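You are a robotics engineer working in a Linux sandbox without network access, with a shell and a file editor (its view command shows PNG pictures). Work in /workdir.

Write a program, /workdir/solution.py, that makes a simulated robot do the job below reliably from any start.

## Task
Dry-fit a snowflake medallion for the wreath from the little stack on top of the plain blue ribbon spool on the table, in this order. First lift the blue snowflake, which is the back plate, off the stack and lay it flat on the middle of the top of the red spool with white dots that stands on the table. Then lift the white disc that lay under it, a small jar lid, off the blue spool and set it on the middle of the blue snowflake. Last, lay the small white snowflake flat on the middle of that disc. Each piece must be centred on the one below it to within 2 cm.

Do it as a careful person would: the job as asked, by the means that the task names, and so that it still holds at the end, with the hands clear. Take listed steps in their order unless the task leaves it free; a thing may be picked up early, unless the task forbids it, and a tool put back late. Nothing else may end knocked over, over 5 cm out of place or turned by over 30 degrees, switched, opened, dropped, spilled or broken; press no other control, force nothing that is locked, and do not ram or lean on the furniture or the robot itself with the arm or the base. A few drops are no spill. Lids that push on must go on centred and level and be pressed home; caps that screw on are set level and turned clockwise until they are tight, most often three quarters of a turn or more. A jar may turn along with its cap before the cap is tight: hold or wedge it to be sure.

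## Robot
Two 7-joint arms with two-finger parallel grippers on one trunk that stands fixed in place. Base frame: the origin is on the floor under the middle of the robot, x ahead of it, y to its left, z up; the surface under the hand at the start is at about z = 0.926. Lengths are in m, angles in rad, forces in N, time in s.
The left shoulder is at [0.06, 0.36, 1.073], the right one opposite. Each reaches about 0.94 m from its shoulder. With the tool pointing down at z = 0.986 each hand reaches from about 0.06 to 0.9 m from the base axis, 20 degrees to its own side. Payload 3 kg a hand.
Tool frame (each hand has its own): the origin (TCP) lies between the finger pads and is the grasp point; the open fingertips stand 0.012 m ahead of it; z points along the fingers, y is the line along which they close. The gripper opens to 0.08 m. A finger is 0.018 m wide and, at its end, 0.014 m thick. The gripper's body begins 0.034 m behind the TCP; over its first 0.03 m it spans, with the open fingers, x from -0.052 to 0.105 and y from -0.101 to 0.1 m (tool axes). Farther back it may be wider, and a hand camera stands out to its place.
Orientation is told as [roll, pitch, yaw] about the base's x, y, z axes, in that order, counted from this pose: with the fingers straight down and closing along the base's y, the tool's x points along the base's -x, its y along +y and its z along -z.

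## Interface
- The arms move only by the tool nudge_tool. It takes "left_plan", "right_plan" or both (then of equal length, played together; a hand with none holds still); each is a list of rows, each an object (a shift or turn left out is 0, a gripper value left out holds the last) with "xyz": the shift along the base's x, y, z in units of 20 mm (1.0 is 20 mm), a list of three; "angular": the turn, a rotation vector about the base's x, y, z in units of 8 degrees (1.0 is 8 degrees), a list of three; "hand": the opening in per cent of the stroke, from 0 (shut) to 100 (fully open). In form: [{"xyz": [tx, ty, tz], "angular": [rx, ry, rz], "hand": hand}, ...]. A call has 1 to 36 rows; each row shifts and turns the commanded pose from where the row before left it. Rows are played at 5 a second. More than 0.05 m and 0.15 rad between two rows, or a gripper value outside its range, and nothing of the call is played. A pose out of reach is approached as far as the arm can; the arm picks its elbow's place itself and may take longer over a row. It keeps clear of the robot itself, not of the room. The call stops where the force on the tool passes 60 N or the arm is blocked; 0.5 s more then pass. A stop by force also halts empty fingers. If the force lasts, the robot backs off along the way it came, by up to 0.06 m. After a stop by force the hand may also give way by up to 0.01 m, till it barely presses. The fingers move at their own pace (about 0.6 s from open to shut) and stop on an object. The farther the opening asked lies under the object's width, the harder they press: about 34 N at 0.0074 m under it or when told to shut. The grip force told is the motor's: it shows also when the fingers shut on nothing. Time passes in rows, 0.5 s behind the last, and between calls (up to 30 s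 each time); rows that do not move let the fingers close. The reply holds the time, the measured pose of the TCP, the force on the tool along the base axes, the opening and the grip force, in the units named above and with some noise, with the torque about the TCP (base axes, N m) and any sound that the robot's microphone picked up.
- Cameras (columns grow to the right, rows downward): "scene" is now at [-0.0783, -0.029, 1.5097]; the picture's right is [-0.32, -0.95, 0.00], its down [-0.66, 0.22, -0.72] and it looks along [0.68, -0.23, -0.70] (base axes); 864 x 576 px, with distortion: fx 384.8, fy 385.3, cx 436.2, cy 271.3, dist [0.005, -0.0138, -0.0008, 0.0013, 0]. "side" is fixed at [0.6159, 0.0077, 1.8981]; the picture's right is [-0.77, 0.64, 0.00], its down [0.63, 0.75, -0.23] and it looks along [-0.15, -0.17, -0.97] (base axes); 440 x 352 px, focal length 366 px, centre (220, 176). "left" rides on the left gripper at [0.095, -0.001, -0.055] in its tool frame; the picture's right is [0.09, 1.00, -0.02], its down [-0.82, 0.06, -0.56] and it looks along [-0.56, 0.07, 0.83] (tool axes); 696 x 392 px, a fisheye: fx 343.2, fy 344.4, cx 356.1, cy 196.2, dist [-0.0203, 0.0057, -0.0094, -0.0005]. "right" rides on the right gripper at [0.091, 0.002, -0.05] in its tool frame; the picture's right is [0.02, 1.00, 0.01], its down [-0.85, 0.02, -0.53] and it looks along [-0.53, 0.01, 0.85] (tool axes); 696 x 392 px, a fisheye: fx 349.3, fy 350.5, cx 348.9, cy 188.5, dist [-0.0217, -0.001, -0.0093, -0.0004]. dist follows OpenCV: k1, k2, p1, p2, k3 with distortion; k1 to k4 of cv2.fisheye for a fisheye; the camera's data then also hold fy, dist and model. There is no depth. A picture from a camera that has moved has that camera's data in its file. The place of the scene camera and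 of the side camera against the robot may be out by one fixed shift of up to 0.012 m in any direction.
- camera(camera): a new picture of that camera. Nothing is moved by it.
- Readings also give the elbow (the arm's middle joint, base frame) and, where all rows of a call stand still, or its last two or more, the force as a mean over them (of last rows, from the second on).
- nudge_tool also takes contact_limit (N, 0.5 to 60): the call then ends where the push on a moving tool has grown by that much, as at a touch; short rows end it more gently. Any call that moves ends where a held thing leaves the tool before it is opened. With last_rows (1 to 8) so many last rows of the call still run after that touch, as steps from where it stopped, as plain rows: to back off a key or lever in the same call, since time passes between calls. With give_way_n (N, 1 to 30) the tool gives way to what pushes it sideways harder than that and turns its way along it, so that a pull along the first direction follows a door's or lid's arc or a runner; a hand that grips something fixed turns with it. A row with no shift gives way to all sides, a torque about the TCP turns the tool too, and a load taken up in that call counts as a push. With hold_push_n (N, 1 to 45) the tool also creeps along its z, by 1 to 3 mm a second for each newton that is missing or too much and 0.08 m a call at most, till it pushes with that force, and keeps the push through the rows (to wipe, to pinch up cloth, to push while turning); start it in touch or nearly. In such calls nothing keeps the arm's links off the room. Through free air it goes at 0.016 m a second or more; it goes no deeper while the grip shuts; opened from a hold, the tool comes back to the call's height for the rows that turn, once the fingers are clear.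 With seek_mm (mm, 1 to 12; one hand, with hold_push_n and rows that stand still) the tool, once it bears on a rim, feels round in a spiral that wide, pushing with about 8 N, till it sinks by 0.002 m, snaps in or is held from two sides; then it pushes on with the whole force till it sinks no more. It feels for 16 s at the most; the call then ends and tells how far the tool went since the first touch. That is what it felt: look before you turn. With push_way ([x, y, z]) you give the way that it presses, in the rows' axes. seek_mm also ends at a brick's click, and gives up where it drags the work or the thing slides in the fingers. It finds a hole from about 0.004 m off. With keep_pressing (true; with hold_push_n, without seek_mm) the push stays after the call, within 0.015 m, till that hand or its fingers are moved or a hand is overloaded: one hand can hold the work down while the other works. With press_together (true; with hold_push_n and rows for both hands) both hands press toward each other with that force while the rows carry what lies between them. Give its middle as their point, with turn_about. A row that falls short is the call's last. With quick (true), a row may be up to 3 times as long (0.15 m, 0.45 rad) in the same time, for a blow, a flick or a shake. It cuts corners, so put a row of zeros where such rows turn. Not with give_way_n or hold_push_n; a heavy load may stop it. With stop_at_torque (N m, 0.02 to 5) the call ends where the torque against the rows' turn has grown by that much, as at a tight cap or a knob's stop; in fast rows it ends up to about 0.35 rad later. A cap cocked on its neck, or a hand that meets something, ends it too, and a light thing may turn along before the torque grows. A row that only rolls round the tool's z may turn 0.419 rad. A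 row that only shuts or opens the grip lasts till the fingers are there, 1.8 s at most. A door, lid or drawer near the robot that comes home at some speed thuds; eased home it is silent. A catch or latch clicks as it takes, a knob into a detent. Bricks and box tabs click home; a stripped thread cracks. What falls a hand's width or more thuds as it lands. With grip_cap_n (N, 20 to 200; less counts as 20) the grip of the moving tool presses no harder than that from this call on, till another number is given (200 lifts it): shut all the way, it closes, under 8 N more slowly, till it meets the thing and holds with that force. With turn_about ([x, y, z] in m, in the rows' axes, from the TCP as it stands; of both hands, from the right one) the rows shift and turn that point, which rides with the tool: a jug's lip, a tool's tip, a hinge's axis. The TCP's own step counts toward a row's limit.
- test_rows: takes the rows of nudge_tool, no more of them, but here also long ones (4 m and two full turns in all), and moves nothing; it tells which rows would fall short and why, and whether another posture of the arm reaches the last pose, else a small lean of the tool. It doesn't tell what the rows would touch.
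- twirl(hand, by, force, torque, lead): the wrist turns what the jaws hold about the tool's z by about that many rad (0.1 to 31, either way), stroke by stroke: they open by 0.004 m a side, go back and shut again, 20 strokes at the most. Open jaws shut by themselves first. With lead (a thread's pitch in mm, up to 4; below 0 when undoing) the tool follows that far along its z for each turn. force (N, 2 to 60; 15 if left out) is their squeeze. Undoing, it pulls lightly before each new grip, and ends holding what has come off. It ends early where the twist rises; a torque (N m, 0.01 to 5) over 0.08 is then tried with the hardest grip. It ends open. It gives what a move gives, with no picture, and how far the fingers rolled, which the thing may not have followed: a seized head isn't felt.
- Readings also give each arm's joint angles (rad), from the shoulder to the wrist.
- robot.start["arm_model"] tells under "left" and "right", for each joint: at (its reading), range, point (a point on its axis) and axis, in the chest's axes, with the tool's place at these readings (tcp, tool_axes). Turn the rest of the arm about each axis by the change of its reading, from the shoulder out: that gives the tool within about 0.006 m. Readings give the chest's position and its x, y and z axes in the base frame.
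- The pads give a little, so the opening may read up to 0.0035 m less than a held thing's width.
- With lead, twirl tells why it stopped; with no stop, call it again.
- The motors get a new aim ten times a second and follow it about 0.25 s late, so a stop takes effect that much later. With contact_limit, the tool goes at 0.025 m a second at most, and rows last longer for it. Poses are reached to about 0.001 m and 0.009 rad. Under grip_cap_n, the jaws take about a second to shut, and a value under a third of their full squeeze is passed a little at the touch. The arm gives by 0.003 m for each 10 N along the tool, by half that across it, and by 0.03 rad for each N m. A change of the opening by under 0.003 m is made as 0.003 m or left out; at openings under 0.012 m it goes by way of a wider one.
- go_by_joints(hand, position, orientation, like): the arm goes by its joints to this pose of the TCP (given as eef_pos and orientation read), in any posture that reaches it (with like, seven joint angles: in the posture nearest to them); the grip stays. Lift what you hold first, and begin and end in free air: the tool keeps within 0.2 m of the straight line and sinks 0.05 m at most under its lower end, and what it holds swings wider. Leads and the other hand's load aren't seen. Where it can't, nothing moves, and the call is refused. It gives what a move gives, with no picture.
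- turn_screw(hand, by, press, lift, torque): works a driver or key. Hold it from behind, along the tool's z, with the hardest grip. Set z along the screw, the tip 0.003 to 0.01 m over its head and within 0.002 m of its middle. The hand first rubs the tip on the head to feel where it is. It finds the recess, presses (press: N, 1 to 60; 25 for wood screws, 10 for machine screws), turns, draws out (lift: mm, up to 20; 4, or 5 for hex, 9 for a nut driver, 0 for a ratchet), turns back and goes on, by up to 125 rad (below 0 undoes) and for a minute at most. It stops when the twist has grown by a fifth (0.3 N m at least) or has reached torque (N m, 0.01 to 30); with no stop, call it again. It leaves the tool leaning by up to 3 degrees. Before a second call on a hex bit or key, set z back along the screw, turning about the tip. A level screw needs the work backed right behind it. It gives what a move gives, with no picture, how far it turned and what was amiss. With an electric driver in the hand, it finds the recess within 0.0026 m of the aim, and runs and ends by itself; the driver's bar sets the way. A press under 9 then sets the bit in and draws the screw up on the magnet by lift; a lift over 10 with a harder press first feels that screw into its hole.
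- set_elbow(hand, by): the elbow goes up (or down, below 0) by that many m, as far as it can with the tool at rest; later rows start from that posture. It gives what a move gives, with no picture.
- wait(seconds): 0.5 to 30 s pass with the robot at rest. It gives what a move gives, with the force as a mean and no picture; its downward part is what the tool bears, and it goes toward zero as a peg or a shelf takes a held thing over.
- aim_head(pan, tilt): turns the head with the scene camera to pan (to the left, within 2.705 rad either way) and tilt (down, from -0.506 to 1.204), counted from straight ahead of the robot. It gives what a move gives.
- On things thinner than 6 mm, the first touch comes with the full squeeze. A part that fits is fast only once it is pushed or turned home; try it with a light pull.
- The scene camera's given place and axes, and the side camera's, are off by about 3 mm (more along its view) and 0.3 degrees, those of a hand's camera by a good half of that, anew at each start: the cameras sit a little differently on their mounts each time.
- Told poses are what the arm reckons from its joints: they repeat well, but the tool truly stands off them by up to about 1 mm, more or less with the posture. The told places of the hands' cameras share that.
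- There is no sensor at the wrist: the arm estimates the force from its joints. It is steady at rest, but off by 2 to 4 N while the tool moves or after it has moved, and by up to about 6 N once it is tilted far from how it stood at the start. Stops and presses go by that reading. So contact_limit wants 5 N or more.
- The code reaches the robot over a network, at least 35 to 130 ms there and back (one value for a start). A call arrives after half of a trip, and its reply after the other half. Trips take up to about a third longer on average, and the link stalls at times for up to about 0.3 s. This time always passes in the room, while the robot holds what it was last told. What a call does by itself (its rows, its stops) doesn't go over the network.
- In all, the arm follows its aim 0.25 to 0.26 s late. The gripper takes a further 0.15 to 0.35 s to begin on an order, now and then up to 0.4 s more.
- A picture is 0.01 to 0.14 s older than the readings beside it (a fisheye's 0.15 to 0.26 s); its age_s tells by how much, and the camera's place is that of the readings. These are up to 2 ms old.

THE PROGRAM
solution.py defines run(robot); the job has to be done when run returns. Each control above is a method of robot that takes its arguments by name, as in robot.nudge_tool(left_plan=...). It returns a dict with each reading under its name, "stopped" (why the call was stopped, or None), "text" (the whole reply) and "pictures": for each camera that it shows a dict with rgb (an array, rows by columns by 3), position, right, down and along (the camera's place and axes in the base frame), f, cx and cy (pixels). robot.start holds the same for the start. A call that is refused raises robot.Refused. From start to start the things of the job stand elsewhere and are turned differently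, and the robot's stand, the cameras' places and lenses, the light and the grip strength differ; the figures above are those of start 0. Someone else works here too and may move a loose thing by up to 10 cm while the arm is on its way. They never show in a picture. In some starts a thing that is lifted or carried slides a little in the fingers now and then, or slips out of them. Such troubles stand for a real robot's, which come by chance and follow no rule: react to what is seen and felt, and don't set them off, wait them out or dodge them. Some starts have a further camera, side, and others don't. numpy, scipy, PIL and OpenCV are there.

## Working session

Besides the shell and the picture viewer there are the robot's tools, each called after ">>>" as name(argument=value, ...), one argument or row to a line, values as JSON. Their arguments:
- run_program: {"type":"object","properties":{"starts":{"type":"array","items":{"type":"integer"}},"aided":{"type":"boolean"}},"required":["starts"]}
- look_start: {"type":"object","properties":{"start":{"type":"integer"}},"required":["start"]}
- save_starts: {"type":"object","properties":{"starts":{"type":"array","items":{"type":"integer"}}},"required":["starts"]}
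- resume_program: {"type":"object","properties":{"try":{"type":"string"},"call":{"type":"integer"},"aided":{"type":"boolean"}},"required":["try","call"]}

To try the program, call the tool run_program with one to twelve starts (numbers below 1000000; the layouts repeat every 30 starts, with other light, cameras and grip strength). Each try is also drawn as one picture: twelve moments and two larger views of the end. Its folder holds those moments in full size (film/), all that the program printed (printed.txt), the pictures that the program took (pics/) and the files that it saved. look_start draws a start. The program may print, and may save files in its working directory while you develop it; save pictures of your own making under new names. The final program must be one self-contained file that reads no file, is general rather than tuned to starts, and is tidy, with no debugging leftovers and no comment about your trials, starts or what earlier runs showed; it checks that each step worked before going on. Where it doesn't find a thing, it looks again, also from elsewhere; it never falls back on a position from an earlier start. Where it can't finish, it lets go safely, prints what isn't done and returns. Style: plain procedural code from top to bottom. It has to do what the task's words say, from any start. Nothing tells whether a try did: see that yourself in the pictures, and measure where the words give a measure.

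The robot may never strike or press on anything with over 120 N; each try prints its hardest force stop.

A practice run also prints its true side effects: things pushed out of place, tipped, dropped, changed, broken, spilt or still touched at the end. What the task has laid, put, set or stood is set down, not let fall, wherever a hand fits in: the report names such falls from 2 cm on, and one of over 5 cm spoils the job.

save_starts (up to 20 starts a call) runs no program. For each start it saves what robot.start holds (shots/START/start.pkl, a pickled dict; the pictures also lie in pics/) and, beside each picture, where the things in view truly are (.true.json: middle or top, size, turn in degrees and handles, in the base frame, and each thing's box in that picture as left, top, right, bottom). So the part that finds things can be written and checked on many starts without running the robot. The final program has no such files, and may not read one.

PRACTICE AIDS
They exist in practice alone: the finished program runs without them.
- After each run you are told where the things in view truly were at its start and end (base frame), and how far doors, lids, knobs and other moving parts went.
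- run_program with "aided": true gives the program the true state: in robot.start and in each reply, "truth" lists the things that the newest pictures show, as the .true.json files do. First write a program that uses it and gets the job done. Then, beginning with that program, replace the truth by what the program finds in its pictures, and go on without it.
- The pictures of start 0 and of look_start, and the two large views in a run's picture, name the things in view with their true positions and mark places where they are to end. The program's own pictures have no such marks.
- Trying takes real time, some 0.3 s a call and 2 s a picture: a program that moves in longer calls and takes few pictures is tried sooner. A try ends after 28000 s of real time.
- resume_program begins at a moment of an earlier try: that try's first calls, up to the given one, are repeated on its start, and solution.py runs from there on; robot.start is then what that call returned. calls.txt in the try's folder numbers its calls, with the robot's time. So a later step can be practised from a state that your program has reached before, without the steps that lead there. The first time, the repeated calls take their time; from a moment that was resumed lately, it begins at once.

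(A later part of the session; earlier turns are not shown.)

>>> run_program(
  starts=[45,48,56,75,100,110,70,102],
  aided=true,
)

```text
start 45: the program ran to its end; ended at 403 s after 196 calls; force stops 0; side effects: none; picture: runs/040_start45/film.png
truly, at the start (base frame, m): blue snowflake ornament middle [0.694, 0.051, 0.836], turned -87.0 degrees; spare dotted ribbon spool middle [0.666, -0.152, 0.83], turned -138.0 degrees; white jar lid middle [0.694, 0.049, 0.804], turned -87.0 degrees; white snowflake ornament middle [0.541, -0.177, 0.798], turned -94.0 degrees; spare plain ribbon spool middle [0.69, 0.119, 0.83], turned -87.0 degrees; red hat mesh square middle [0.759, -0.338, 0.822], its own corners [[0.634, -0.308, 0.855], [0.641, -0.383, 0.869], [0.884, -0.364, 0.872], [0.877, -0.284, 0.856]], 54% lying open; mesh square middle [0.805, -0.499, 0.822], its own corners [[0.678, -0.478, 0.855], [0.69, -0.552, 0.869], [0.931, -0.516, 0.872], [0.918, -0.437, 0.856]], 54% lying open; cutting mat middle [0.891, 0.221, 0.797], turned -87.0 degrees; wire clip jaw middle [0.778, 0.478, 0.806], turned to -0.0 degrees (shut 0.0, open 30.0); wire clip middle [0.785, 0.48, 0.81], turned -101.0 degrees; zip tie middle [0.918, 0.135, 0.824]
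truly, at the end (base frame, m): blue snowflake ornament middle [0.665, -0.152, 0.864], turned -68.0 degrees; spare dotted ribbon spool middle [0.666, -0.152, 0.83], turned -138.0 degrees; white jar lid middle [0.663, -0.152, 0.871], turned -130.0 degrees; white snowflake ornament middle [0.661, -0.152, 0.878], turned -16.0 degrees
truly, parts that move: wire clip jaw turns from 0 (shut) to 30 (open) degrees: -0 at the start, -0 to -0 on the way, -0 at the end
Trying again: the blue snowflake isn't seen where it was measured
Trying again: the fingers didn't close on the blue snowflake
Trying again: the lid slipped out of the fingers
Trying again: the white snowflake slipped out of the fingers
The medallion is stacked.

start 48: the program ran to its end; ended at 274 s after 179 calls; force stops 0; side effects: none; picture: runs/040_start48/film.png
truly, at the start (base frame, m): blue snowflake ornament middle [0.729, 0.048, 0.855], turned -85.0 degrees; spare dotted ribbon spool middle [0.701, -0.031, 0.849], turned -83.0 degrees; white jar lid middle [0.729, 0.047, 0.822], turned -85.0 degrees; white snowflake ornament middle [0.516, 0.007, 0.817], turned 156.0 degrees; spare plain ribbon spool middle [0.723, 0.117, 0.849], turned -85.0 degrees; red hat mesh square middle [0.81, -0.348, 0.841], its own corners [[0.68, -0.322, 0.875], [0.69, -0.398, 0.889], [0.939, -0.371, 0.892], [0.928, -0.288, 0.876]], 54% lying open; wire clip jaw middle [0.799, 0.488, 0.824], turned to -0.0 degrees (shut 0.0, open 30.0); wire clip middle [0.806, 0.49, 0.829], turned -99.0 degrees; left mouse button middle [0.752, 0.555, 0.839], slid to -0.0 (shut 0.0, open 0.001); wire clip middle [0.799, 0.508, 0.822], turned 78.0 degrees; scroll wheel middle [0.745, 0.567, 0.837],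 turned to 0.0 degrees (shut 0.0, open 360.0); wire clip jaw middle [0.807, 0.51, 0.822], turned to -0.0 degrees (shut 0.0, open 30.0); cutting mat middle [0.924, 0.229, 0.816], turned -85.0 degrees
truly, at the end (base frame, m): blue snowflake ornament middle [0.737, 0.041, 0.83], turned -100.0 degrees; spare dotted ribbon spool middle [0.701, -0.031, 0.849], turned -83.0 degrees; white jar lid middle [0.729, 0.047, 0.822], turned -87.0 degrees; white snowflake ornament middle [0.516, 0.007, 0.817], turned 156.0 degrees
truly, parts that move: wire clip jaw turns from 0 (shut) to 30 (open) degrees: -0 at the start, -0 to -0 on the way, -0 at the end; left mouse button slides from 0 (shut) to 1 (open) mm: -0 at the start, -0 to -0 on the way, -0 at the end; scroll wheel turns from 0 (shut) to 360 (open) degrees: 0 at the start, 0 to 0 on the way, 0 at the end; wire clip jaw turns from 0 (shut) to 30 (open) degrees: -0 at the start, -0 to -0 on the way, -0 at the end
Trying again: the fingers didn't close on the blue snowflake
Trying again: no hand can take the blue snowflake to the red spool
Trying again: no hand can take the blue snowflake to the red spool
Trying again: no hand can take the blue snowflake to the red spool
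Trying again: no hand can take the blue snowflake to the red spool
Trying again: no hand can take the blue snowflake to the red spool
Trying again: no hand can take the blue snowflake to the red spool
Trying again: no hand can take the blue snowflake to the red spool
Trying again: no hand can take the blue snowflake to the red spool
Trying again: no hand can take the blue snowflake to the red spool
Trying again: no hand can take the blue snowflake to the red spool
Trying again: no hand can take the blue snowflake to the red spool
Not done: blue snowflake, lid, white snowflake not in place.

start 56: the program crashed; ended at 196 s after 116 calls; force stops 0; side effects: none; picture: runs/040_start56/film.png
truly, at the start (base frame, m): blue snowflake ornament middle [0.65, 0.022, 0.849], turned -95.0 degrees; spare dotted ribbon spool middle [0.649, -0.136, 0.841], turned 113.0 degrees; white jar lid middle [0.649, 0.012, 0.814], turned -95.0 degrees; white snowflake ornament middle [0.414, 0.103, 0.809], turned -8.0 degrees; red hat mesh square middle [0.662, -0.382, 0.832], its own corners [[0.54, -0.336, 0.866], [0.538, -0.411, 0.88], [0.783, -0.425, 0.883], [0.786, -0.344, 0.867]], 54% lying open; spare plain ribbon spool middle [0.655, 0.083, 0.841], turned -95.0 degrees; wire clip jaw middle [0.791, 0.431, 0.817], turned to -0.0 degrees (shut 0.0, open 30.0); wire clip middle [0.798, 0.431, 0.821], turned -109.0 degrees; mesh petal middle [0.866, -0.11, 0.832], its own corners [[0.875, -0.037, 0.827], [0.85, -0.179, 0.836], [0.859, -0.181, 0.841], [0.881, -0.038, 0.827]], 61% lying open; left mouse button middle [0.756, 0.503, 0.83], slid to -0.0 (shut 0.0, open 0.001); wire clip middle [0.794, 0.451, 0.814], turned 68.0 degrees; wire clip jaw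 middle [0.802, 0.451, 0.814], turned to -0.0 degrees (shut 0.0, open 30.0); mesh petal middle [0.891, -0.157, 0.834], its own corners [[0.885, -0.098, 0.837], [0.882, -0.228, 0.836], [0.895, -0.229, 0.842], [0.898, -0.099, 0.843]], 62% lying open; scroll wheel middle [0.751, 0.516, 0.827], turned to 0.0 degrees (shut 0.0, open 360.0); right mouse button middle [0.755, 0.529, 0.83], slid to -0.0 (shut 0.0, open 0.001); wire clip middle [0.816, 0.467, 0.814], turned 71.0 degrees
truly, at the end (base frame, m): blue snowflake ornament middle [0.672, 0.069, 0.836], turned -117.0 degrees; spare dotted ribbon spool middle [0.649, -0.136, 0.841], turned 113.0 degrees; white jar lid middle [0.645, 0.011, 0.814], turned -89.0 degrees; white snowflake ornament middle [0.414, 0.103, 0.809], turned -8.0 degrees; white mesh roll middle [0.61, 0.802, 0.934], turned 47.0 degrees; spare plain ribbon spool middle [0.639, 0.115, 0.841], turned -114.0 degrees; scroll wheel middle [0.751, 0.516, 0.827], turned to 0.0 degrees (shut 0.0, open 360.0); right mouse button middle [0.755, 0.529, 0.83], slid to -0.0 (shut 0.0, open 0.001); left mouse button middle [0.756, 0.503, 0.83], slid to -0.0 (shut 0.0, open 0.001)
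truly, parts that move: wire clip jaw turns from 0 (shut) to 30 (open) degrees: -0 at the start, -0 to -0 on the way, -0 at the end; left mouse button slides from 0 (shut) to 1 (open) mm: -0 at the start, -0 to -0 on the way, -0 at the end; wire clip jaw turns from 0 (shut) to 30 (open) degrees: -0 at the start, -0 to -0 on the way, -0 at the end; scroll wheel turns from 0 (shut) to 360 (open) degrees: 0 at the start, 0 to 0 on the way, 0 at the end; right mouse button slides from 0 (shut) to 1 (open) mm: -0 at the start, -0 to -0 on the way, -0 at the end; wire clip jaw turns from 0 (shut) to 30 (open) degrees: -0 at the start, -0 to -0 on the way, -0 at the end
Trying again: the fingers didn't close on the blue snowflake
Traceback (most recent call last):
  File "solution.py", line 1263, in run
    try: _run(_Spy(robot))
         ~~~~^^^^^^^^^^^^^
  File "solution.py", line 1181, in run
    stack(job)
    ~~~~~^^^^^
  File "solution.py", line 1147, in stack
    if transfer(job, name, tries[name]):
       ~~~~~~~~^^^^^^^^^^^^^^^^^^^^^^^^
  File "solution.py", line 1203, in g
    try: r=f(*a,**k)
           ~^^^^^^^^
  File "solution.py", line 1125, in transfer
    piece = locate(job, name)
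  File "solution.py", line 861, in locate
    for aim, distance, slope in places_to_look(job, name):
                                ~~~~~~~~~~~~~~^^^^^^^^^^^
  File "solution.py", line 854, in places_to_look
    survey(job)
    ~~~~~~^^^^^
  File "solution.py", line 1206, in g
    after(r,*a,**k); return r
    ~~~~~^^^^^^^^^^
  File "solution.py", line 1241, in _sv
    _p(job['now']['time_s'],'survey table',_r(job['table'],4),[(n,_r(t['at']),_r(t['score'],2)) for n,t in job['things'].items()])
                                                                                 ~^^^^^^^^^
KeyError: 'score'

start 75: the program ran to its end; ended at 297 s after 141 calls; force stops 0; side effects: none; picture: runs/040_start75/film.png
truly, at the start (base frame, m): blue snowflake ornament middle [0.694, 0.054, 0.837], turned -87.0 degrees; spare dotted ribbon spool middle [0.666, -0.152, 0.83], turned -138.0 degrees; white jar lid middle [0.694, 0.048, 0.804], turned -87.0 degrees; white snowflake ornament middle [0.541, -0.177, 0.798], turned -94.0 degrees; spare plain ribbon spool middle [0.69, 0.119, 0.83], turned -87.0 degrees; red hat mesh square middle [0.759, -0.338, 0.822], its own corners [[0.634, -0.308, 0.855], [0.641, -0.383, 0.869], [0.884, -0.364, 0.872], [0.877, -0.284, 0.856]], 54% lying open; cutting mat middle [0.891, 0.221, 0.797], turned -87.0 degrees; wire clip middle [0.785, 0.48, 0.81], turned -101.0 degrees; wire clip jaw middle [0.778, 0.478, 0.806], turned to -0.0 degrees (shut 0.0, open 30.0); wire clip middle [0.778, 0.498, 0.803], turned 75.0 degrees; wire clip jaw middle [0.786, 0.5, 0.803], turned to -0.0 degrees (shut 0.0, open 30.0)
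truly, at the end (base frame, m): blue snowflake ornament middle [0.666, -0.152, 0.864], turned -155.0 degrees; spare dotted ribbon spool middle [0.666, -0.152, 0.83], turned -138.0 degrees; white jar lid middle [0.666, -0.151, 0.871], turned -168.0 degrees; white snowflake ornament middle [0.666, -0.15, 0.878], turned -94.0 degrees
truly, parts that move: wire clip jaw turns from 0 (shut) to 30 (open) degrees: -0 at the start, -0 to -0 on the way, -0 at the end; wire clip jaw turns from 0 (shut) to 30 (open) degrees: -0 at the start, -0 to -0 on the way, -0 at the end; wire clip jaw turns from 0 (shut) to 30 (open) degrees: -0 at the start, -0 to -0 on the way, -0 at the end
Trying again: the fingers didn't close on the blue snowflake
The medallion is stacked.

start 100: the program ran to its end; ended at 250 s after 131 calls; force stops 0; side effects: none; picture: runs/040_start100/film.png
truly, at the start (base frame, m): blue snowflake ornament middle [0.633, -0.055, 0.838], turned -94.0 degrees; spare dotted ribbon spool middle [0.635, -0.276, 0.831], turned -143.0 degrees; white jar lid middle [0.632, -0.061, 0.805], turned -94.0 degrees; white snowflake ornament middle [0.348, -0.065, 0.799], turned -174.0 degrees; spare plain ribbon spool middle [0.637, 0.01, 0.831], turned -94.0 degrees; wire clip middle [0.771, 0.361, 0.811], turned -108.0 degrees; wire clip jaw middle [0.764, 0.361, 0.807], turned to -0.0 degrees (shut 0.0, open 30.0); cutting mat middle [0.848, 0.091, 0.798], turned -94.0 degrees; red hat mesh square middle [0.655, -0.455, 0.823], its own corners [[0.533, -0.411, 0.857], [0.532, -0.487, 0.871], [0.778, -0.495, 0.873], [0.779, -0.414, 0.857]], 54% lying open; wire clip middle [0.766, 0.38, 0.804], turned 69.0 degrees; wire clip jaw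 middle [0.774, 0.381, 0.804], turned to -0.0 degrees (shut 0.0, open 30.0); left mouse button middle [0.727, 0.432, 0.821], slid to -0.0 (shut 0.0, open 0.001); zip tie middle [0.866, 0.001, 0.825]; scroll wheel middle [0.721, 0.445, 0.818], turned to 0.0 degrees (shut 0.0, open 360.0); wire clip middle [0.788, 0.397, 0.804], turned 72.0 degrees; wire clip middle [0.806, 0.383, 0.804], turned 64.0 degrees
truly, at the end (base frame, m): blue snowflake ornament middle [0.634, -0.278, 0.865], turned -64.0 degrees; spare dotted ribbon spool middle [0.635, -0.276, 0.831], turned -143.0 degrees; white jar lid middle [0.634, -0.277, 0.872], turned -85.0 degrees; white snowflake ornament middle [0.635, -0.276, 0.88], turned -174.0 degrees
truly, parts that move: wire clip jaw turns from 0 (shut) to 30 (open) degrees: -0 at the start, -0 to -0 on the way, -0 at the end; wire clip jaw turns from 0 (shut) to 30 (open) degrees: -0 at the start, -0 to -0 on the way, -0 at the end; left mouse button slides from 0 (shut) to 1 (open) mm: -0 at the start, -0 to -0 on the way, -0 at the end; scroll wheel turns from 0 (shut) to 360 (open) degrees: 0 at the start, 0 to 0 on the way, 0 at the end; wire clip jaw turns from 0 (shut) to 30 (open) degrees: -0 at the start, -0 to -0 on the way, -0 at the end
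Trying again: the lid slipped out of the fingers
The medallion is stacked.

start 110: the program ran to its end; ended at 218 s after 117 calls; force stops 0; side effects: none; picture: runs/040_start110/film.png
truly, at the start (base frame, m): blue snowflake ornament middle [0.72, 0.037, 0.832], turned -90.0 degrees; spare dotted ribbon spool middle [0.725, -0.04, 0.852], turned -62.0 degrees; white jar lid middle [0.721, 0.062, 0.825], turned -90.0 degrees; white snowflake ornament middle [0.483, 0.146, 0.819], turned 90.0 degrees; white mesh roll middle [0.551, 0.3, 0.949], turned -31.0 degrees; red hat mesh square middle [0.767, -0.336, 0.843], its own corners [[0.641, -0.299, 0.877], [0.645, -0.375, 0.892], [0.893, -0.369, 0.894], [0.889, -0.286, 0.878]], 54% lying open; spare plain ribbon spool middle [0.721, 0.132, 0.852], turned -90.0 degrees
truly, at the end (base frame, m): blue snowflake ornament middle [0.726, -0.043, 0.886], turned -90.0 degrees; spare dotted ribbon spool middle [0.726, -0.041, 0.852], turned -62.0 degrees; white jar lid middle [0.726, -0.044, 0.893], turned -130.0 degrees; white snowflake ornament middle [0.728, -0.045, 0.901], turned 91.0 degrees; white mesh roll middle [0.551, 0.3, 0.949], turned -31.0 degrees
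The medallion is stacked.

start 70: the program ran to its end; ended at 231 s after 121 calls; force stops 0; side effects: none; picture: runs/040_start70/film.png
truly, at the start (base frame, m): blue snowflake ornament middle [0.631, -0.115, 0.801], turned -97.0 degrees; spare dotted ribbon spool middle [0.635, -0.276, 0.831], turned -143.0 degrees; white jar lid middle [0.632, -0.06, 0.805], turned -94.0 degrees; white snowflake ornament middle [0.348, -0.065, 0.799], turned -174.0 degrees; spare plain ribbon spool middle [0.637, 0.01, 0.831], turned -94.0 degrees; red hat mesh square middle [0.655, -0.455, 0.823], its own corners [[0.533, -0.411, 0.857], [0.532, -0.487, 0.871], [0.778, -0.495, 0.873], [0.779, -0.414, 0.857]], 54% lying open; cutting mat middle [0.848, 0.091, 0.798], turned -94.0 degrees; zip tie middle [0.866, 0.001, 0.825]; zip tie middle [0.867, -0.044, 0.825]; zip tie middle [0.898, 0.017, 0.825]; wire clip middle [0.771, 0.361, 0.811], turned -108.0 degrees; wire clip jaw middle [0.764, 0.361, 0.807], turned to -0.0 degrees (shut 0.0, open 30.0); zip tie middle [0.902, -0.028, 0.825]; wire clip middle [0.766, 0.38, 0.804], turned 69.0 degrees; wire clip jaw middle [0.774, 0.381, 0.804], turned to -0.0 degrees (shut 0.0, open 30.0); mesh petal middle [0.853, -0.178, 0.822], its own corners [[0.859, -0.104, 0.817], [0.838, -0.247, 0.826], [0.847, -0.248, 0.832], [0.866, -0.105, 0.818]], 61% lying open
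truly, at the end (base frame, m): blue snowflake ornament middle [0.635, -0.277, 0.865], turned -97.0 degrees; spare dotted ribbon spool middle [0.635, -0.276, 0.831], turned -143.0 degrees; white jar lid middle [0.634, -0.277, 0.872], turned -94.0 degrees; white snowflake ornament middle [0.634, -0.277, 0.88], turned -175.0 degrees
truly, parts that move: wire clip jaw turns from 0 (shut) to 30 (open) degrees: -0 at the start, -0 to -0 on the way, -0 at the end; wire clip jaw turns from 0 (shut) to 30 (open) degrees: -0 at the start, -0 to -0 on the way, -0 at the end
The medallion is stacked.

start 102: the program ran to its end; ended at 224 s after 118 calls; force stops 0; side effects: none; picture: runs/040_start102/film.png
truly, at the start (base frame, m): blue snowflake ornament middle [0.689, 0.08, 0.823], turned -74.0 degrees; spare dotted ribbon spool middle [0.671, 0.012, 0.841], turned -16.0 degrees; white jar lid middle [0.689, 0.099, 0.815], turned -85.0 degrees; white snowflake ornament middle [0.426, -0.125, 0.809], turned 126.0 degrees; funnel middle [0.549, -0.305, 0.865], turned -28.0 degrees; glue bottle middle [0.534, 0.204, 0.89], turned -32.0 degrees; red hat mesh square middle [0.768, -0.288, 0.833], its own corners [[0.641, -0.262, 0.867], [0.651, -0.337, 0.881], [0.895, -0.31, 0.883], [0.884, -0.229, 0.868]], 54% lying open; spare plain ribbon spool middle [0.683, 0.169, 0.841], turned -85.0 degrees; mesh square middle [0.819, -0.448, 0.833], its own corners [[0.691, -0.431, 0.867], [0.706, -0.505, 0.881], [0.947, -0.461, 0.883], [0.931, -0.382, 0.868]], 54% lying open; wire clip jaw middle [0.759, 0.534, 0.817], turned to -0.0 degrees (shut 0.0, open 30.0); wire clip middle [0.765, 0.536, 0.821], turned -100.0 degrees; cutting mat middle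 [0.881, 0.279, 0.809], turned -85.0 degrees; left mouse button middle [0.713, 0.6, 0.831], slid to -0.0 (shut 0.0, open 0.001); wire clip middle [0.758, 0.554, 0.815], turned 77.0 degrees; wire clip jaw middle [0.766, 0.556, 0.815], turned to -0.0 degrees (shut 0.0, open 30.0); scroll wheel middle [0.706, 0.612, 0.829], turned to 0.0 degrees (shut 0.0, open 360.0)
truly, at the end (base frame, m): blue snowflake ornament middle [0.673, 0.008, 0.875], turned -80.0 degrees; spare dotted ribbon spool middle [0.67, 0.01, 0.841], turned -16.0 degrees; white jar lid middle [0.672, 0.007, 0.883], turned -88.0 degrees; white snowflake ornament middle [0.672, 0.009, 0.89], turned 127.0 degrees; red mesh roll middle [0.486, 0.868, 0.928], turned 56.0 degrees; funnel middle [0.549, -0.305, 0.865], turned -28.0 degrees
truly, parts that move: wire clip jaw turns from 0 (shut) to 30 (open) degrees: -0 at the start, -0 to -0 on the way, -0 at the end; left mouse button slides from 0 (shut) to 1 (open) mm: -0 at the start, -0 to -0 on the way, -0 at the end; wire clip jaw turns from 0 (shut) to 30 (open) degrees: -0 at the start, -0 to -0 on the way, -0 at the end; scroll wheel turns from 0 (shut) to 360 (open) degrees: 0 at the start, 0 to 0 on the way, 0 at the end; right mouse button slides from 0 (shut) to 1 (open) mm: -0 at the start, -0 to -0 on the way, -0 at the end
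The medallion is stacked.
```

```bash
cd /workdir && sed -i "s/_r(t\['score'\],2)) for n,t in job/_r(t.get('score',0),2)) for n,t in job/" dbg.py && for s in 45 48 56 75 100; do echo == $s; cut -c1-230 runs/040_start$s/log.txt | head -42; done
```

```text
== 45
18.8 survey table 0.8013 [('red spool', [0.665, -0.151, 0.865], 0.8), ('blue spool', [0.692, 0.117, 0.865], 0.86)]
33.2 CAL right [-0.9, 0.7, -0.5]
48.6 CAL left [0.2, 1.6, 0.2]
53.6 detect#1 red spool left aim [0.665, -0.151, 0.865] ([0.667, -0.1521, 0.8635], 'r', 0.0465, 'sc', 0.91, 2, 'slope', [0.0, 0.0]) ERR [1.0, -0.1, 2.0] 0.0 tilt 0
58.5 detect#2 blue spool left aim [0.692, 0.117, 0.865] ([0.6913, 0.1183, 0.8618], 'r', 0.0469, 'sc', 0.73, 2, 'slope', [0.0, 0.0]) ERR [1.3, -0.7, 0.3] 0.4 tilt 0
58.5 detect#3 blue snowflake left aim [0.691, 0.118, 0.862] None
   hints blue snowflake []
   leaning blue snowflake [([0.692, 0.051, 0.839], [0.0, 1.0], 0.3), ([0.695, 0.047, 0.842], [0.0, 1.0], 0.21)]
80.0 detect#4 blue snowflake right aim [0.692, 0.051, 0.839] ([0.6945, 0.0503, 0.8364], 'r', 0.0318, 'sc', 0.75, 2, 'slope', [-0.03, 0.9]) ERR [0.5, -0.7, -1.6] 0.3 tilt 52
80.0 PLAN blue snowflake left [0.691, 0.047, 0.836, -2.051, 0.5] gap/work/strain [0.004, 0.005, 0.0]
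   shift#5 blue snowflake  [([-0.4, 1.1], 0.4), ([19.1, -0.6], 0.02)]
  !! transfer the blue snowflake isn't seen where it was measured
104.8 detect#6 blue snowflake left aim [0.694, 0.05, 0.836] ([0.6935, 0.0495, 0.8372], 'r', 0.0317, 'sc', 0.75, 2, 'slope', [-0.03, 0.9]) ERR [-0.5, -1.5, -0.8] 0.2 tilt 52
109.7 detect#7 red spool left aim [0.667, -0.152, 0.864] ([0.6671, -0.1525, 0.8621], 'r', 0.047, 'sc', 0.94, 2, 'slope', [0.0, 0.0]) ERR [1.1, -0.5, 0.6] 0.5 tilt 0
109.7 PLAN blue snowflake left [0.691, 0.047, 0.839, -2.053, 0.6] gap/work/strain [0.005, 0.006, 0.0]
   shift#8 blue snowflake  [([0.3, -0.2], 0.65)]
   lower False z [0.6906, 0.0472, 0.8392, -2.049, 0.599] z-expected mm 0.3 F [0.4, -0.5, -0.6] gap [0.005]
   grip 0.0 11.8 z 0.8392
  !! transfer the fingers didn't close on the blue snowflake
144.8 detect#9 blue snowflake left aim [0.693, 0.05, 0.837] None
149.7 detect#10 blue snowflake left aim [0.693, 0.05, 0.837] ([0.7033, 0.028, 0.8144], 'r', 0.0316, 'sc', 0.58, 2, 'slope', [0.0, 0.0]) ERR [1.3, -1.0, 1.4] 0.1 tilt 0
164.2 detect#11 blue snowflake right aim [0.703, 0.028, 0.814] ([0.7023, 0.0291, 0.8139], 'r', 0.0315, 'sc', 0.72, 2, 'slope', [0.0, 0.0]) ERR [0.3, 0.1, 0.9] 0.0 tilt 0
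169.7 detect#12 red spool right aim [0.667, -0.152, 0.862] ([0.6665, -0.1521, 0.8618], 'r', 0.0467, 'sc', 0.83, 2, 'slope', [0.0, 0.0]) ERR [0.5, -0.1, 0.3] 0.2 tilt 0
169.7 PLAN blue snowflake right [0.704, 0.023, 0.816, -1.258, 0.3] gap/work/strain [0.007, -0.008, 0.0]
   shift#13 blue snowflake  [([-0.1, -0.2], 0.75), ([-0.1, -0.1], 0.76)]
   lower True z [0.7045, 0.0224, 0.8128, -1.259, 0.295] z-expected mm -3.4 F [-0.3, 1.2, 1.5] gap [0.003]
   lower True z [0.7041, 0.0237, 0.8129, -1.258, 0.298] z-expected mm -3.3 F [0.3, 0.3, -0.5] gap [0.003]
   grip 0.0533 17.4 z 0.8129
   lower False z [0.6686, -0.1573, 0.8772, -1.258, 0.299] z-expected mm 1.3 F [1.2, 1.8, -0.3] gap [0.077]
   shift#14 red spool held [([0.2, -0.2], 0.91), ([0.3, -0.2], 0.91)]
   stays#15 True [0.87, -0.01]
208.5 detect#16 blue snowflake right aim [0.667, -0.152, 0.866] ([0.6655, -0.1522, 0.8648], 'r', 0.0315, 'sc', 0.68, 2, 'slope', [0.0, 0.0]) ERR [0.5, -0.2, -1.2] -0.0 tilt 0
208.5 detect#17 red spool right aim [0.667, -0.152, 0.862] ([0.6668, -0.1524, 0.8611], 'r', 0.047, 'sc', 0.81, 2, 'slope', [0.0, 0.0]) ERR [0.8, -0.4, -0.4] 0.5 tilt 0
214.8 detect#18 lid right aim [0.694, 0.05, 0.836] ([0.694, 0.0485, 0.8096], 'r', 0.022, 'sc', 0.94, 2, 'slope', [0.0, 0.0]) ERR [0.0, -0.5, 0.1] 0.0 tilt 0
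214.8 PLAN lid left [0.687, 0.038, 0.816, -2.182, 0.6] gap/work/strain [0.004, -0.008, 0.0]
   shift#19 lid  [([-0.1, -0.5], 0.98), ([-0.1, -0.6], 0.98)]
   lower False z [0.6866, 0.0381, 0.815, -2.178, 0.599] z-expected mm -0.8 F [-0.4, -1.2, -0.6] gap [0.004]
   grip 0.0427 16.1 z 0.815
  STOP 245.8 stopped in row 5 (left hand): the held thing left the tool; the commanded pose is now the measured one
  !! lower the lid slipped out of the fingers
  !! transfer the lid slipped out of the fingers
254.6 detect#20 lid left aim [0.653, -0.153, 0.801] ([0.6701, -0.1524, 0.8779], 'r', 0.0223, 'sc', 0.76, 2, 'slope', [0.0, 0.0]) ERR [1.1, -0.4, 1.4] 0.3 tilt 0
== 48
18.6 survey table 0.819 [('red spool', [0.695, -0.033, 0.889], 0.79), ('blue spool', [0.717, 0.114, 0.889], 0.82)]
33.5 CAL right [-0.7, 2.7, -0.3]
49.5 CAL left [0.1, 1.6, 0.0]
54.0 detect#1 red spool left aim [0.695, -0.033, 0.889] ([0.6993, -0.0315, 0.8802], 'r', 0.0477, 'sc', 0.74, 2, 'slope', [0.0, 0.0]) ERR [-1.7, -0.5, -1.3] 0.2 tilt 0
58.7 detect#2 blue spool left aim [0.717, 0.114, 0.889] ([0.7219, 0.1167, 0.8823], 'r', 0.0472, 'sc', 0.69, 2, 'slope', [0.0, 0.0]) ERR [-1.1, -0.3, 0.8] -0.3 tilt 0
58.7 detect#3 blue snowflake left aim [0.722, 0.117, 0.882] None
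   hints blue snowflake []
   leaning blue snowflake [([0.724, 0.049, 0.857], [0.0, 1.0], 0.21), ([0.731, 0.052, 0.845], [-0.38, 0.92], 0.14)]
71.5 detect#4 blue snowflake left aim [0.724, 0.049, 0.857] ([0.7276, 0.0469, 0.8558], 'r', 0.0321, 'sc', 0.66, 2, 'slope', [-0.05, 0.91]) ERR [-1.4, -1.1, -1.2] -0.4 tilt 52
71.5 PLAN blue snowflake left [0.727, 0.047, 0.861, -2.192, 0.6] gap/work/strain [0.003, -0.023, 0.0]
   shift#5 blue snowflake  [([-0.5, -0.1], 0.61), ([-0.5, -0.1], 0.61)]
   lower True z [0.7273, 0.0472, 0.8907, -2.194, 0.599] z-expected mm 3.6 F [-1.5, -0.2, 0.7] gap [0.011]
   lower True z [0.7268, 0.047, 0.8899, -2.194, 0.599] z-expected mm 2.8 F [-1.4, 0.0, -0.1] gap [0.011]
   grip 0.0 27.3 z 0.8901
  !! transfer the fingers didn't close on the blue snowflake
103.0 detect#6 blue snowflake left aim [0.728, 0.047, 0.856] None
108.0 detect#7 blue snowflake left aim [0.728, 0.047, 0.856] None
122.9 detect#8 blue snowflake right aim [0.728, 0.047, 0.856] ([0.7362, 0.042, 0.8312], 'r', 0.0321, 'sc', 0.64, 2, 'slope', [0.0, 0.0]) ERR [-0.8, 1.0, -0.8] -0.4 tilt 0
127.2 detect#9 red spool right aim [0.699, -0.031, 0.88] ([0.7002, -0.0316, 0.882], 'r', 0.0474, 'sc', 0.94, 2, 'slope', [0.0, 0.0]) ERR [-0.8, -0.6, 0.5] -0.1 tilt 0
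  !! plan_grasp no hand can take the blue snowflake to the red spool
  !! transfer no hand can take the blue snowflake to the red spool
   elbow off 0.118 [0.73, -0.04, 0.96, 2.74, 0.0] [-0.16, 0.98, 0.98, 1.25, -0.79, 1.3, -1.94]
141.9 detect#10 blue snowflake right aim [0.736, 0.042, 0.831] ([0.7367, 0.0421, 0.8316], 'r', 0.0321, 'sc', 0.61, 2, 'slope', [0.0, 0.0]) ERR [-0.3, 1.1, -0.4] -0.4 tilt 0
   elbow off 0.118 [0.65, -0.0, 0.98, 2.67, 0.4] [-0.16, 0.66, 0.95, 1.72, -1.06, 1.08, -1.47]
   elbow off 0.127 [0.69, -0.03, 0.99, 2.67, 0.0] [-0.21, 0.86, 1.02, 1.4, -0.74, 1.29, -1.83]
146.7 detect#11 red spool right aim [0.7, -0.032, 0.882] ([0.7004, -0.0311, 0.881], 'r', 0.0477, 'sc', 0.87, 2, 'slope', [0.0, 0.0]) ERR [-0.6, -0.1, -0.5] 0.2 tilt 0
  !! plan_grasp no hand can take the blue snowflake to the red spool
  !! transfer no hand can take the blue snowflake to the red spool
   elbow off 0.104 [0.71, 0.03, 0.97, 2.74, 0.4] [0.01, 0.83, 0.84, 1.42, -1.08, 1.12, -1.62]
   elbow off 0.116 [0.73, -0.04, 0.96, 2.74, 0.0] [-0.16, 0.98, 0.97, 1.26, -0.79, 1.29, -1.94]
154.7 detect#12 blue snowflake right aim [0.737, 0.042, 0.832] ([0.7371, 0.0419, 0.8319], 'r', 0.0319, 'sc', 0.64, 2, 'slope', [0.0, 0.0]) ERR [0.1, 0.9, -0.1] -0.6 tilt 0
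   elbow off 0.113 [0.65, -0.0, 0.98, 2.67, 0.4] [-0.14, 0.65, 0.92, 1.71, -1.03, 1.07, -1.48]
   elbow off 0.125 [0.69, -0.03, 0.99, 2.67, 0.0] [-0.2, 0.86, 1.02, 1.38, -0.74, 1.3, -1.83]
159.6 detect#13 red spool right aim [0.7, -0.031, 0.881] ([0.7006, -0.0311, 0.8832], 'r', 0.0471, 'sc', 0.87, 2, 'slope', [0.0, 0.0]) ERR [-0.4, -0.1, 1.7] -0.4 tilt 0
  !! plan_grasp no hand can take the blue snowflake to the red spool
  !! transfer no hand can take the blue snowflake to the red spool
   elbow off 0.104 [0.71, 0.03, 0.97, 2.74, 0.4] [0.01, 0.83, 0.84, 1.42, -1.07, 1.12, -1.62]
   elbow off 0.116 [0.73, -0.04, 0.96, 2.74, 0.0] [-0.16, 0.97, 0.97, 1.26, -0.79, 1.29, -1.94]
167.8 detect#14 blue snowflake right aim [0.737, 0.042, 0.832] ([0.7371, 0.0421, 0.8322], 'r', 0.0319, 'sc', 0.64, 2, 'slope', [0.0, 0.0]) ERR [0.1, 1.1, 0.2] -0.6 tilt 0
   elbow off 0.113 [0.65, -0.0, 0.98, 2.67, 0.4] [-0.14, 0.64, 0.92, 1.71, -1.03, 1.06, -1.48]
   elbow off 0.122 [0.69, -0.03, 0.99, 2.67, 0.0] [-0.19, 0.85, 1.0, 1.39, -0.71, 1.29, -1.84]
172.7 detect#15 red spool right aim [0.701, -0.031, 0.883] ([0.7007, -0.0312, 0.8826], 'r', 0.0472, 'sc', 0.87, 2, 'slope', [0.0, 0.0]) ERR [-0.3, -0.2, 1.1] -0.3 tilt 0
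== 56
19.1 survey table 0.8169 [('red spool', [0.65, -0.136, 0.881], 0.87), ('blue spool', [0.655, 0.084, 0.881], 0.93)]
33.5 CAL right [-0.0, -1.0, -0.0]
48.3 CAL left [1.1, 1.6, 0.7]
53.7 detect#1 red spool left aim [0.65, -0.136, 0.881] ([0.6491, -0.136, 0.871], 'r', 0.0481, 'sc', 0.73, 2, 'slope', [0.0, 0.0]) ERR [0.1, 0.0, -2.0] 1.1 tilt 0
58.5 detect#2 blue spool left aim [0.655, 0.084, 0.881] ([0.655, 0.0832, 0.8743], 'r', 0.0471, 'sc', 0.74, 2, 'slope', [0.0, 0.0]) ERR [-0.0, 0.2, 1.3] 0.1 tilt 0
58.5 detect#3 blue snowflake left aim [0.655, 0.083, 0.874] None
   hints blue snowflake []
   leaning blue snowflake [([0.647, 0.02, 0.861], [0.0, 1.0], 0.35), ([0.649, 0.024, 0.852], [0.38, 0.92], 0.2)]
79.4 detect#4 blue snowflake right aim [0.647, 0.02, 0.861] ([0.6494, 0.0203, 0.8509], 'r', 0.033, 'sc', 0.73, 2, 'slope', [0.11, 1.06]) ERR [-0.6, -1.7, -0.1] 1.0 tilt 61
79.4 PLAN blue snowflake left [0.646, 0.018, 0.849, -2.098, 0.6] gap/work/strain [0.003, 0.005, 0.0]
   shift#5 blue snowflake  [([0.0, 0.0], 0.0)]
   lower False z [0.6459, 0.0184, 0.8491, -2.1, 0.602] z-expected mm 0.3 F [-0.5, 0.1, 0.1] gap [0.003]
   grip 0.0037 23.3 z 0.8492
  !! transfer the fingers didn't close on the blue snowflake
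118.7 detect#6 blue snowflake left aim [0.649, 0.02, 0.851] None
123.1 detect#7 blue snowflake left aim [0.649, 0.02, 0.851] None
138.1 detect#8 blue snowflake right aim [0.649, 0.02, 0.851] None
143.5 detect#9 blue snowflake right aim [0.649, -0.09, 0.817] None
155.6 detect#10 blue snowflake right aim [0.649, 0.13, 0.817] None
162.0 detect#11 blue snowflake right aim [0.539, 0.02, 0.817] None
168.3 detect#12 blue snowflake right aim [0.759, 0.02, 0.817] None
real 287 cpu 36
== 75
19.1 survey table 0.7988 [('red spool', [0.665, -0.151, 0.863], 0.79), ('blue spool', [0.69, 0.119, 0.863], 0.88)]
33.2 CAL right [-0.6, -0.2, -0.3]
48.9 CAL left [0.7, 1.1, 0.5]
53.8 detect#1 red spool left aim [0.665, -0.151, 0.863] ([0.6666, -0.1519, 0.864], 'r', 0.0454, 'sc', 0.85, 2, 'slope', [0.0, 0.0]) ERR [0.6, 0.1, 2.5] -1.1 tilt 0
58.7 detect#2 blue spool left aim [0.69, 0.119, 0.863] ([0.6906, 0.1189, 0.8618], 'r', 0.0458, 'sc', 0.73, 2, 'slope', [0.0, 0.0]) ERR [0.6, -0.1, 0.3] -0.7 tilt 0
58.7 detect#3 blue snowflake left aim [0.691, 0.119, 0.862] None
   hints blue snowflake []
   leaning blue snowflake [([0.692, 0.054, 0.838], [0.0, 1.0], 0.31), ([0.695, 0.057, 0.829], [-0.38, 0.92], 0.19)]
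80.6 detect#4 blue snowflake right aim [0.692, 0.054, 0.838] ([0.6936, 0.0526, 0.838], 'r', 0.0317, 'sc', 0.73, 2, 'slope', [-0.03, 0.98]) ERR [-0.4, -1.4, -1.0] 0.2 tilt 57
80.6 PLAN blue snowflake right [0.691, 0.061, 0.853, -1.35, 0.6] gap/work/strain [0.003, 0.008, 0.0]
   shift#5 blue snowflake  [([0.0, 0.0], 0.0)]
   lower False z [0.6908, 0.0607, 0.8525, -1.354, 0.597] z-expected mm -0.5 F [1.7, 1.0, -1.1] gap [0.003]
   grip 0.0 14.3 z 0.8527
  !! transfer the fingers didn't close on the blue snowflake
111.4 detect#6 blue snowflake right aim [0.694, 0.053, 0.838] None
116.2 detect#7 blue snowflake right aim [0.694, 0.053, 0.838] ([0.687, 0.0457, 0.8125], 'r', 0.0316, 'sc', 0.46, 2, 'slope', [0.0, 0.0]) ERR [1.0, 0.7, -0.5] 0.1 tilt 0
131.1 detect#8 blue snowflake left aim [0.687, 0.046, 0.812] ([0.6866, 0.0448, 0.811], 'r', 0.0314, 'sc', 0.67, 2, 'slope', [0.0, 0.0]) ERR [0.6, -0.2, -2.0] -0.1 tilt 0
136.0 detect#9 red spool left aim [0.667, -0.152, 0.864] ([0.6658, -0.1521, 0.8617], 'r', 0.0459, 'sc', 0.87, 2, 'slope', [0.0, 0.0]) ERR [-0.2, -0.1, 0.2] -0.6 tilt 0
136.0 PLAN blue snowflake left [0.686, 0.039, 0.811, -1.651, 0.5] gap/work/strain [0.003, -0.011, 0.169]
   shift#10 blue snowflake  [([-0.9, -0.2], 0.71), ([-0.9, -0.2], 0.71)]
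   lower True z [0.6856, 0.0381, 0.814, -1.653, 0.497] z-expected mm 0.3 F [-0.4, -0.5, 0.0] gap [-0.003]
   lower True z [0.6868, 0.0383, 0.8142, -1.653, 0.503] z-expected mm 0.5 F [0.0, -0.7, 1.2] gap [-0.003]
   grip 0.0619 19.2 z 0.8142
   lower False z [0.6591, -0.1524, 0.8788, -3.058, 0.504] z-expected mm 2.2 F [0.1, -0.6, 1.3] gap [0.058]
   shift#11 red spool held [([0.8, 0.4], 0.67), ([0.8, 0.3], 0.68)]
   stays#12 True [0.8, 0.04]
183.1 detect#13 blue snowflake left aim [0.666, -0.152, 0.865] ([0.6657, -0.1515, 0.8662], 'r', 0.0307, 'sc', 0.75, 2, 'slope', [0.0, 0.0]) ERR [-0.3, 0.5, 0.2] -0.8 tilt 0
183.1 detect#14 red spool left aim [0.666, -0.152, 0.862] ([0.6664, -0.1518, 0.8633], 'r', 0.0456, 'sc', 0.82, 2, 'slope', [0.0, 0.0]) ERR [0.4, 0.2, 1.8] -0.9 tilt 0
   elbow off 0.086 [0.7, 0.01, 0.93, -2.65, 0.2] [0.02, 0.78, 0.67, 1.48, -0.75, 1.02, -1.74]
188.6 detect#15 lid left aim [0.694, 0.053, 0.838] ([0.6939, 0.0479, 0.8092], 'r', 0.0217, 'sc', 0.95, 2, 'slope', [0.0, 0.0]) ERR [-0.1, -0.1, -0.3] -0.3 tilt 0
188.6 PLAN lid left [0.695, 0.038, 0.815, -1.484, 0.4] gap/work/strain [0.003, -0.006, 0.353]
   shift#16 lid  [([-0.8, -0.3], 0.97), ([-0.8, -0.4], 0.97)]
   lower False z [0.6954, 0.0382, 0.8152, -1.484, 0.403] z-expected mm -0.1 F [0.1, -2.1, 1.9] gap [0.003]
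   grip 0.0429 20.0 z 0.8156
   lower False z [0.6568, -0.1542, 0.8893, -2.89, 0.401] z-expected mm 1.3 F [0.6, 0.5, 1.7] gap [0.067]
   shift#17 red spool held [([0.2, 0.4], 0.75), ([0.1, 0.4], 0.76)]
   stays#18 True [0.55, 0.1]
230.6 detect#19 lid left aim [0.666, -0.151, 0.878] ([0.6663, -0.1508, 0.8766], 'r', 0.0216, 'sc', 0.93, 2, 'slope', [0.0, 0.0]) ERR [0.3, 0.2, 0.1] -0.4 tilt 0
230.6 detect#20 red spool left aim [0.666, -0.152, 0.863] ([0.6664, -0.1517, 0.8631], 'r', 0.0457, 'sc', 0.78, 2, 'slope', [0.0, 0.0]) ERR [0.4, 0.3, 1.6] -0.8 tilt 0
   hints white snowflake [[0.539, -0.175, 0.8], [0.729, 0.137, 0.878], [0.612, -0.09, 0.8]]
   elbow off 0.101 [0.54, -0.19, 0.89, -3.04, 0.2] [0.34, 0.84, 0.71, 1.51, -0.84, 0.97, -1.71]
238.3 detect#21 white snowflake left aim [0.539, -0.175, 0.8] ([0.5408, -0.1766, 0.8002], 'r', 0.0311, 'sc', 0.89, 2, 'slope', [0.0, 0.0]) ERR [-0.2, 0.4, 0.2] -0.4 tilt 0
== 100
20.5 survey table 0.802 [('red spool', [0.635, -0.276, 0.866], 0.91), ('blue spool', [0.637, 0.012, 0.866], 0.87)]
35.3 CAL right [-0.2, 0.4, -0.1]
50.8 CAL left [0.9, 3.0, 0.4]
56.6 detect#1 red spool left aim [0.635, -0.276, 0.866] ([0.6354, -0.276, 0.8628], 'r', 0.0465, 'sc', 0.74, 2, 'slope', [0.0, 0.0]) ERR [0.4, -0.0, -0.2] -0.5 tilt 0
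61.5 detect#2 blue spool left aim [0.637, 0.012, 0.866] ([0.637, 0.01, 0.8632], 'r', 0.0465, 'sc', 0.65, 2, 'slope', [0.0, 0.0]) ERR [0.0, 0.0, 0.2] -0.5 tilt 0
61.5 detect#3 blue snowflake left aim [0.637, 0.01, 0.863] None
   hints blue snowflake []
   leaning blue snowflake [([0.632, -0.056, 0.841], [0.0, 1.0], 0.33), ([0.63, -0.054, 0.839], [0.38, 0.92], 0.2)]
82.7 detect#4 blue snowflake right aim [0.632, -0.056, 0.841] ([0.6328, -0.0563, 0.8401], 'r', 0.0319, 'sc', 0.78, 2, 'slope', [0.07, 1.0]) ERR [-0.2, -1.3, 0.1] -0.1 tilt 57
82.7 PLAN blue snowflake right [0.631, -0.048, 0.855, -1.462, 0.6] gap/work/strain [0.003, 0.008, 0.0]
   shift#5 blue snowflake  [([0.0, 0.0], 0.0)]
   lower False z [0.6305, -0.0467, 0.8552, -1.459, 0.602] z-expected mm 0.1 F [-0.7, 1.9, 1.0] gap [0.003]
   grip 0.0536 17.5 z 0.8553
   lower False z [0.6251, -0.2612, 0.8783, -0.941, -0.382] z-expected mm 1.0 F [-0.1, -0.1, 2.5] gap [0.081]
   shift#6 red spool held [([0.0, 0.0], 0.0)]
   stays#7 True [0.56, -0.06]
123.1 detect#8 blue snowflake right aim [0.635, -0.276, 0.867] ([0.6339, -0.2772, 0.8651], 'r', 0.0321, 'sc', 0.75, 2, 'slope', [0.0, 0.0]) ERR [-0.1, 0.8, -1.9] 0.1 tilt 0
123.1 detect#9 red spool right aim [0.635, -0.276, 0.863] ([0.6352, -0.2759, 0.8621], 'r', 0.0476, 'sc', 0.88, 2, 'slope', [0.0, 0.0]) ERR [0.2, 0.1, -0.9] 0.6 tilt 0
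129.2 detect#10 lid right aim [0.633, -0.056, 0.84] ([0.6315, -0.0608, 0.8101], 'r', 0.0221, 'sc', 0.97, 2, 'slope', [0.0, 0.0]) ERR [-0.5, 0.2, -0.4] -0.4 tilt 0
129.2 PLAN lid right [0.629, -0.072, 0.816, -1.833, 0.5] gap/work/strain [0.003, -0.009, 0.707]
   shift#11 lid  [([-0.1, -1.6], 0.97), ([-0.1, -1.6], 0.97)]
   lower False z [0.6283, -0.0713, 0.8163, -1.831, 0.501] z-expected mm 0.1 F [1.0, 0.0, 0.8] gap [0.003]
   grip 0.0432 15.9 z 0.8168
  STOP 152.3 stopped in row 13 (right hand): the held thing left the tool; the commanded pose is now the measured one
  !! travel the lid slipped out of the fingers
  !! transfer the lid slipped out of the fingers
162.5 detect#12 lid right aim [0.632, -0.289, 0.802] ([0.6337, -0.2653, 0.8787], 'r', 0.0221, 'sc', 0.97, 2, 'slope', [0.0, 0.0]) ERR [-0.3, 0.7, 1.2] -0.4 tilt 0
166.8 detect#13 red spool right aim [0.635, -0.276, 0.862] ([0.6351, -0.276, 0.8626], 'r', 0.0474, 'sc', 0.94, 2, 'slope', [0.0, 0.0]) ERR [0.1, -0.0, -0.4] 0.4 tilt 0
166.8 PLAN lid right [0.634, -0.265, 0.883, 0.175, 0.0] gap/work/strain [0.062, -0.012, 0.07]
   shift#14 lid  [([0.5, -0.4], 0.97), ([0.5, -0.4], 0.97)]
   lower False z [0.6338, -0.2645, 0.883, 0.176, 0.0] z-expected mm 0.3 F [-0.3, -0.2, 2.7] gap [0.062]
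   grip 0.0435 16.8 z 0.8832
   lower False z [0.6338, -0.2769, 0.8875, 0.353, -0.003] z-expected mm 1.4 F [0.5, -0.3, 3.0] gap [0.061]
   shift#15 red spool held [([0.3, 0.2], 0.81), ([0.2, 0.2], 0.81)]
   stays#16 True [0.56, 0.07]
196.0 detect#17 lid right aim [0.634, -0.277, 0.878] ([0.6345, -0.2762, 0.8752], 'r', 0.0224, 'sc', 0.97, 2, 'slope', [0.0, 0.0]) ERR [0.5, 0.8, -2.3] -0.1 tilt 0
196.0 detect#18 red spool right aim [0.635, -0.276, 0.863] ([0.6353, -0.2756, 0.8606], 'r', 0.0479, 'sc', 0.93, 2, 'slope', [0.0, 0.0]) ERR [0.3, 0.4, -2.4] 0.9 tilt 0
   hints white snowflake [[0.346, -0.064, 0.803], [0.562, 0.17, 0.803], [0.825, 0.242, 0.803]]
205.6 detect#19 white snowflake right aim [0.346, -0.064, 0.803] ([0.3474, -0.0649, 0.8003], 'r', 0.0322, 'sc', 0.89, 2, 'slope', [0.0, 0.0]) ERR [-0.6, 0.1, -0.7] 0.2 tilt 0
205.6 PLAN white snowflake right [0.348, -0.064, 0.805, 1.16, 0.1] gap/work/strain [0.151, -0.02, 0.766]
   shift#20 white snowflake  [([0.6, 1.2], 0.89), ([0.6, 1.1], 0.89)]
   lower True z [0.3477, -0.0641, 0.8106, 1.162, 0.099] z-expected mm 1.3 F [-0.3, 0.1, 1.8] gap [0.149]
```

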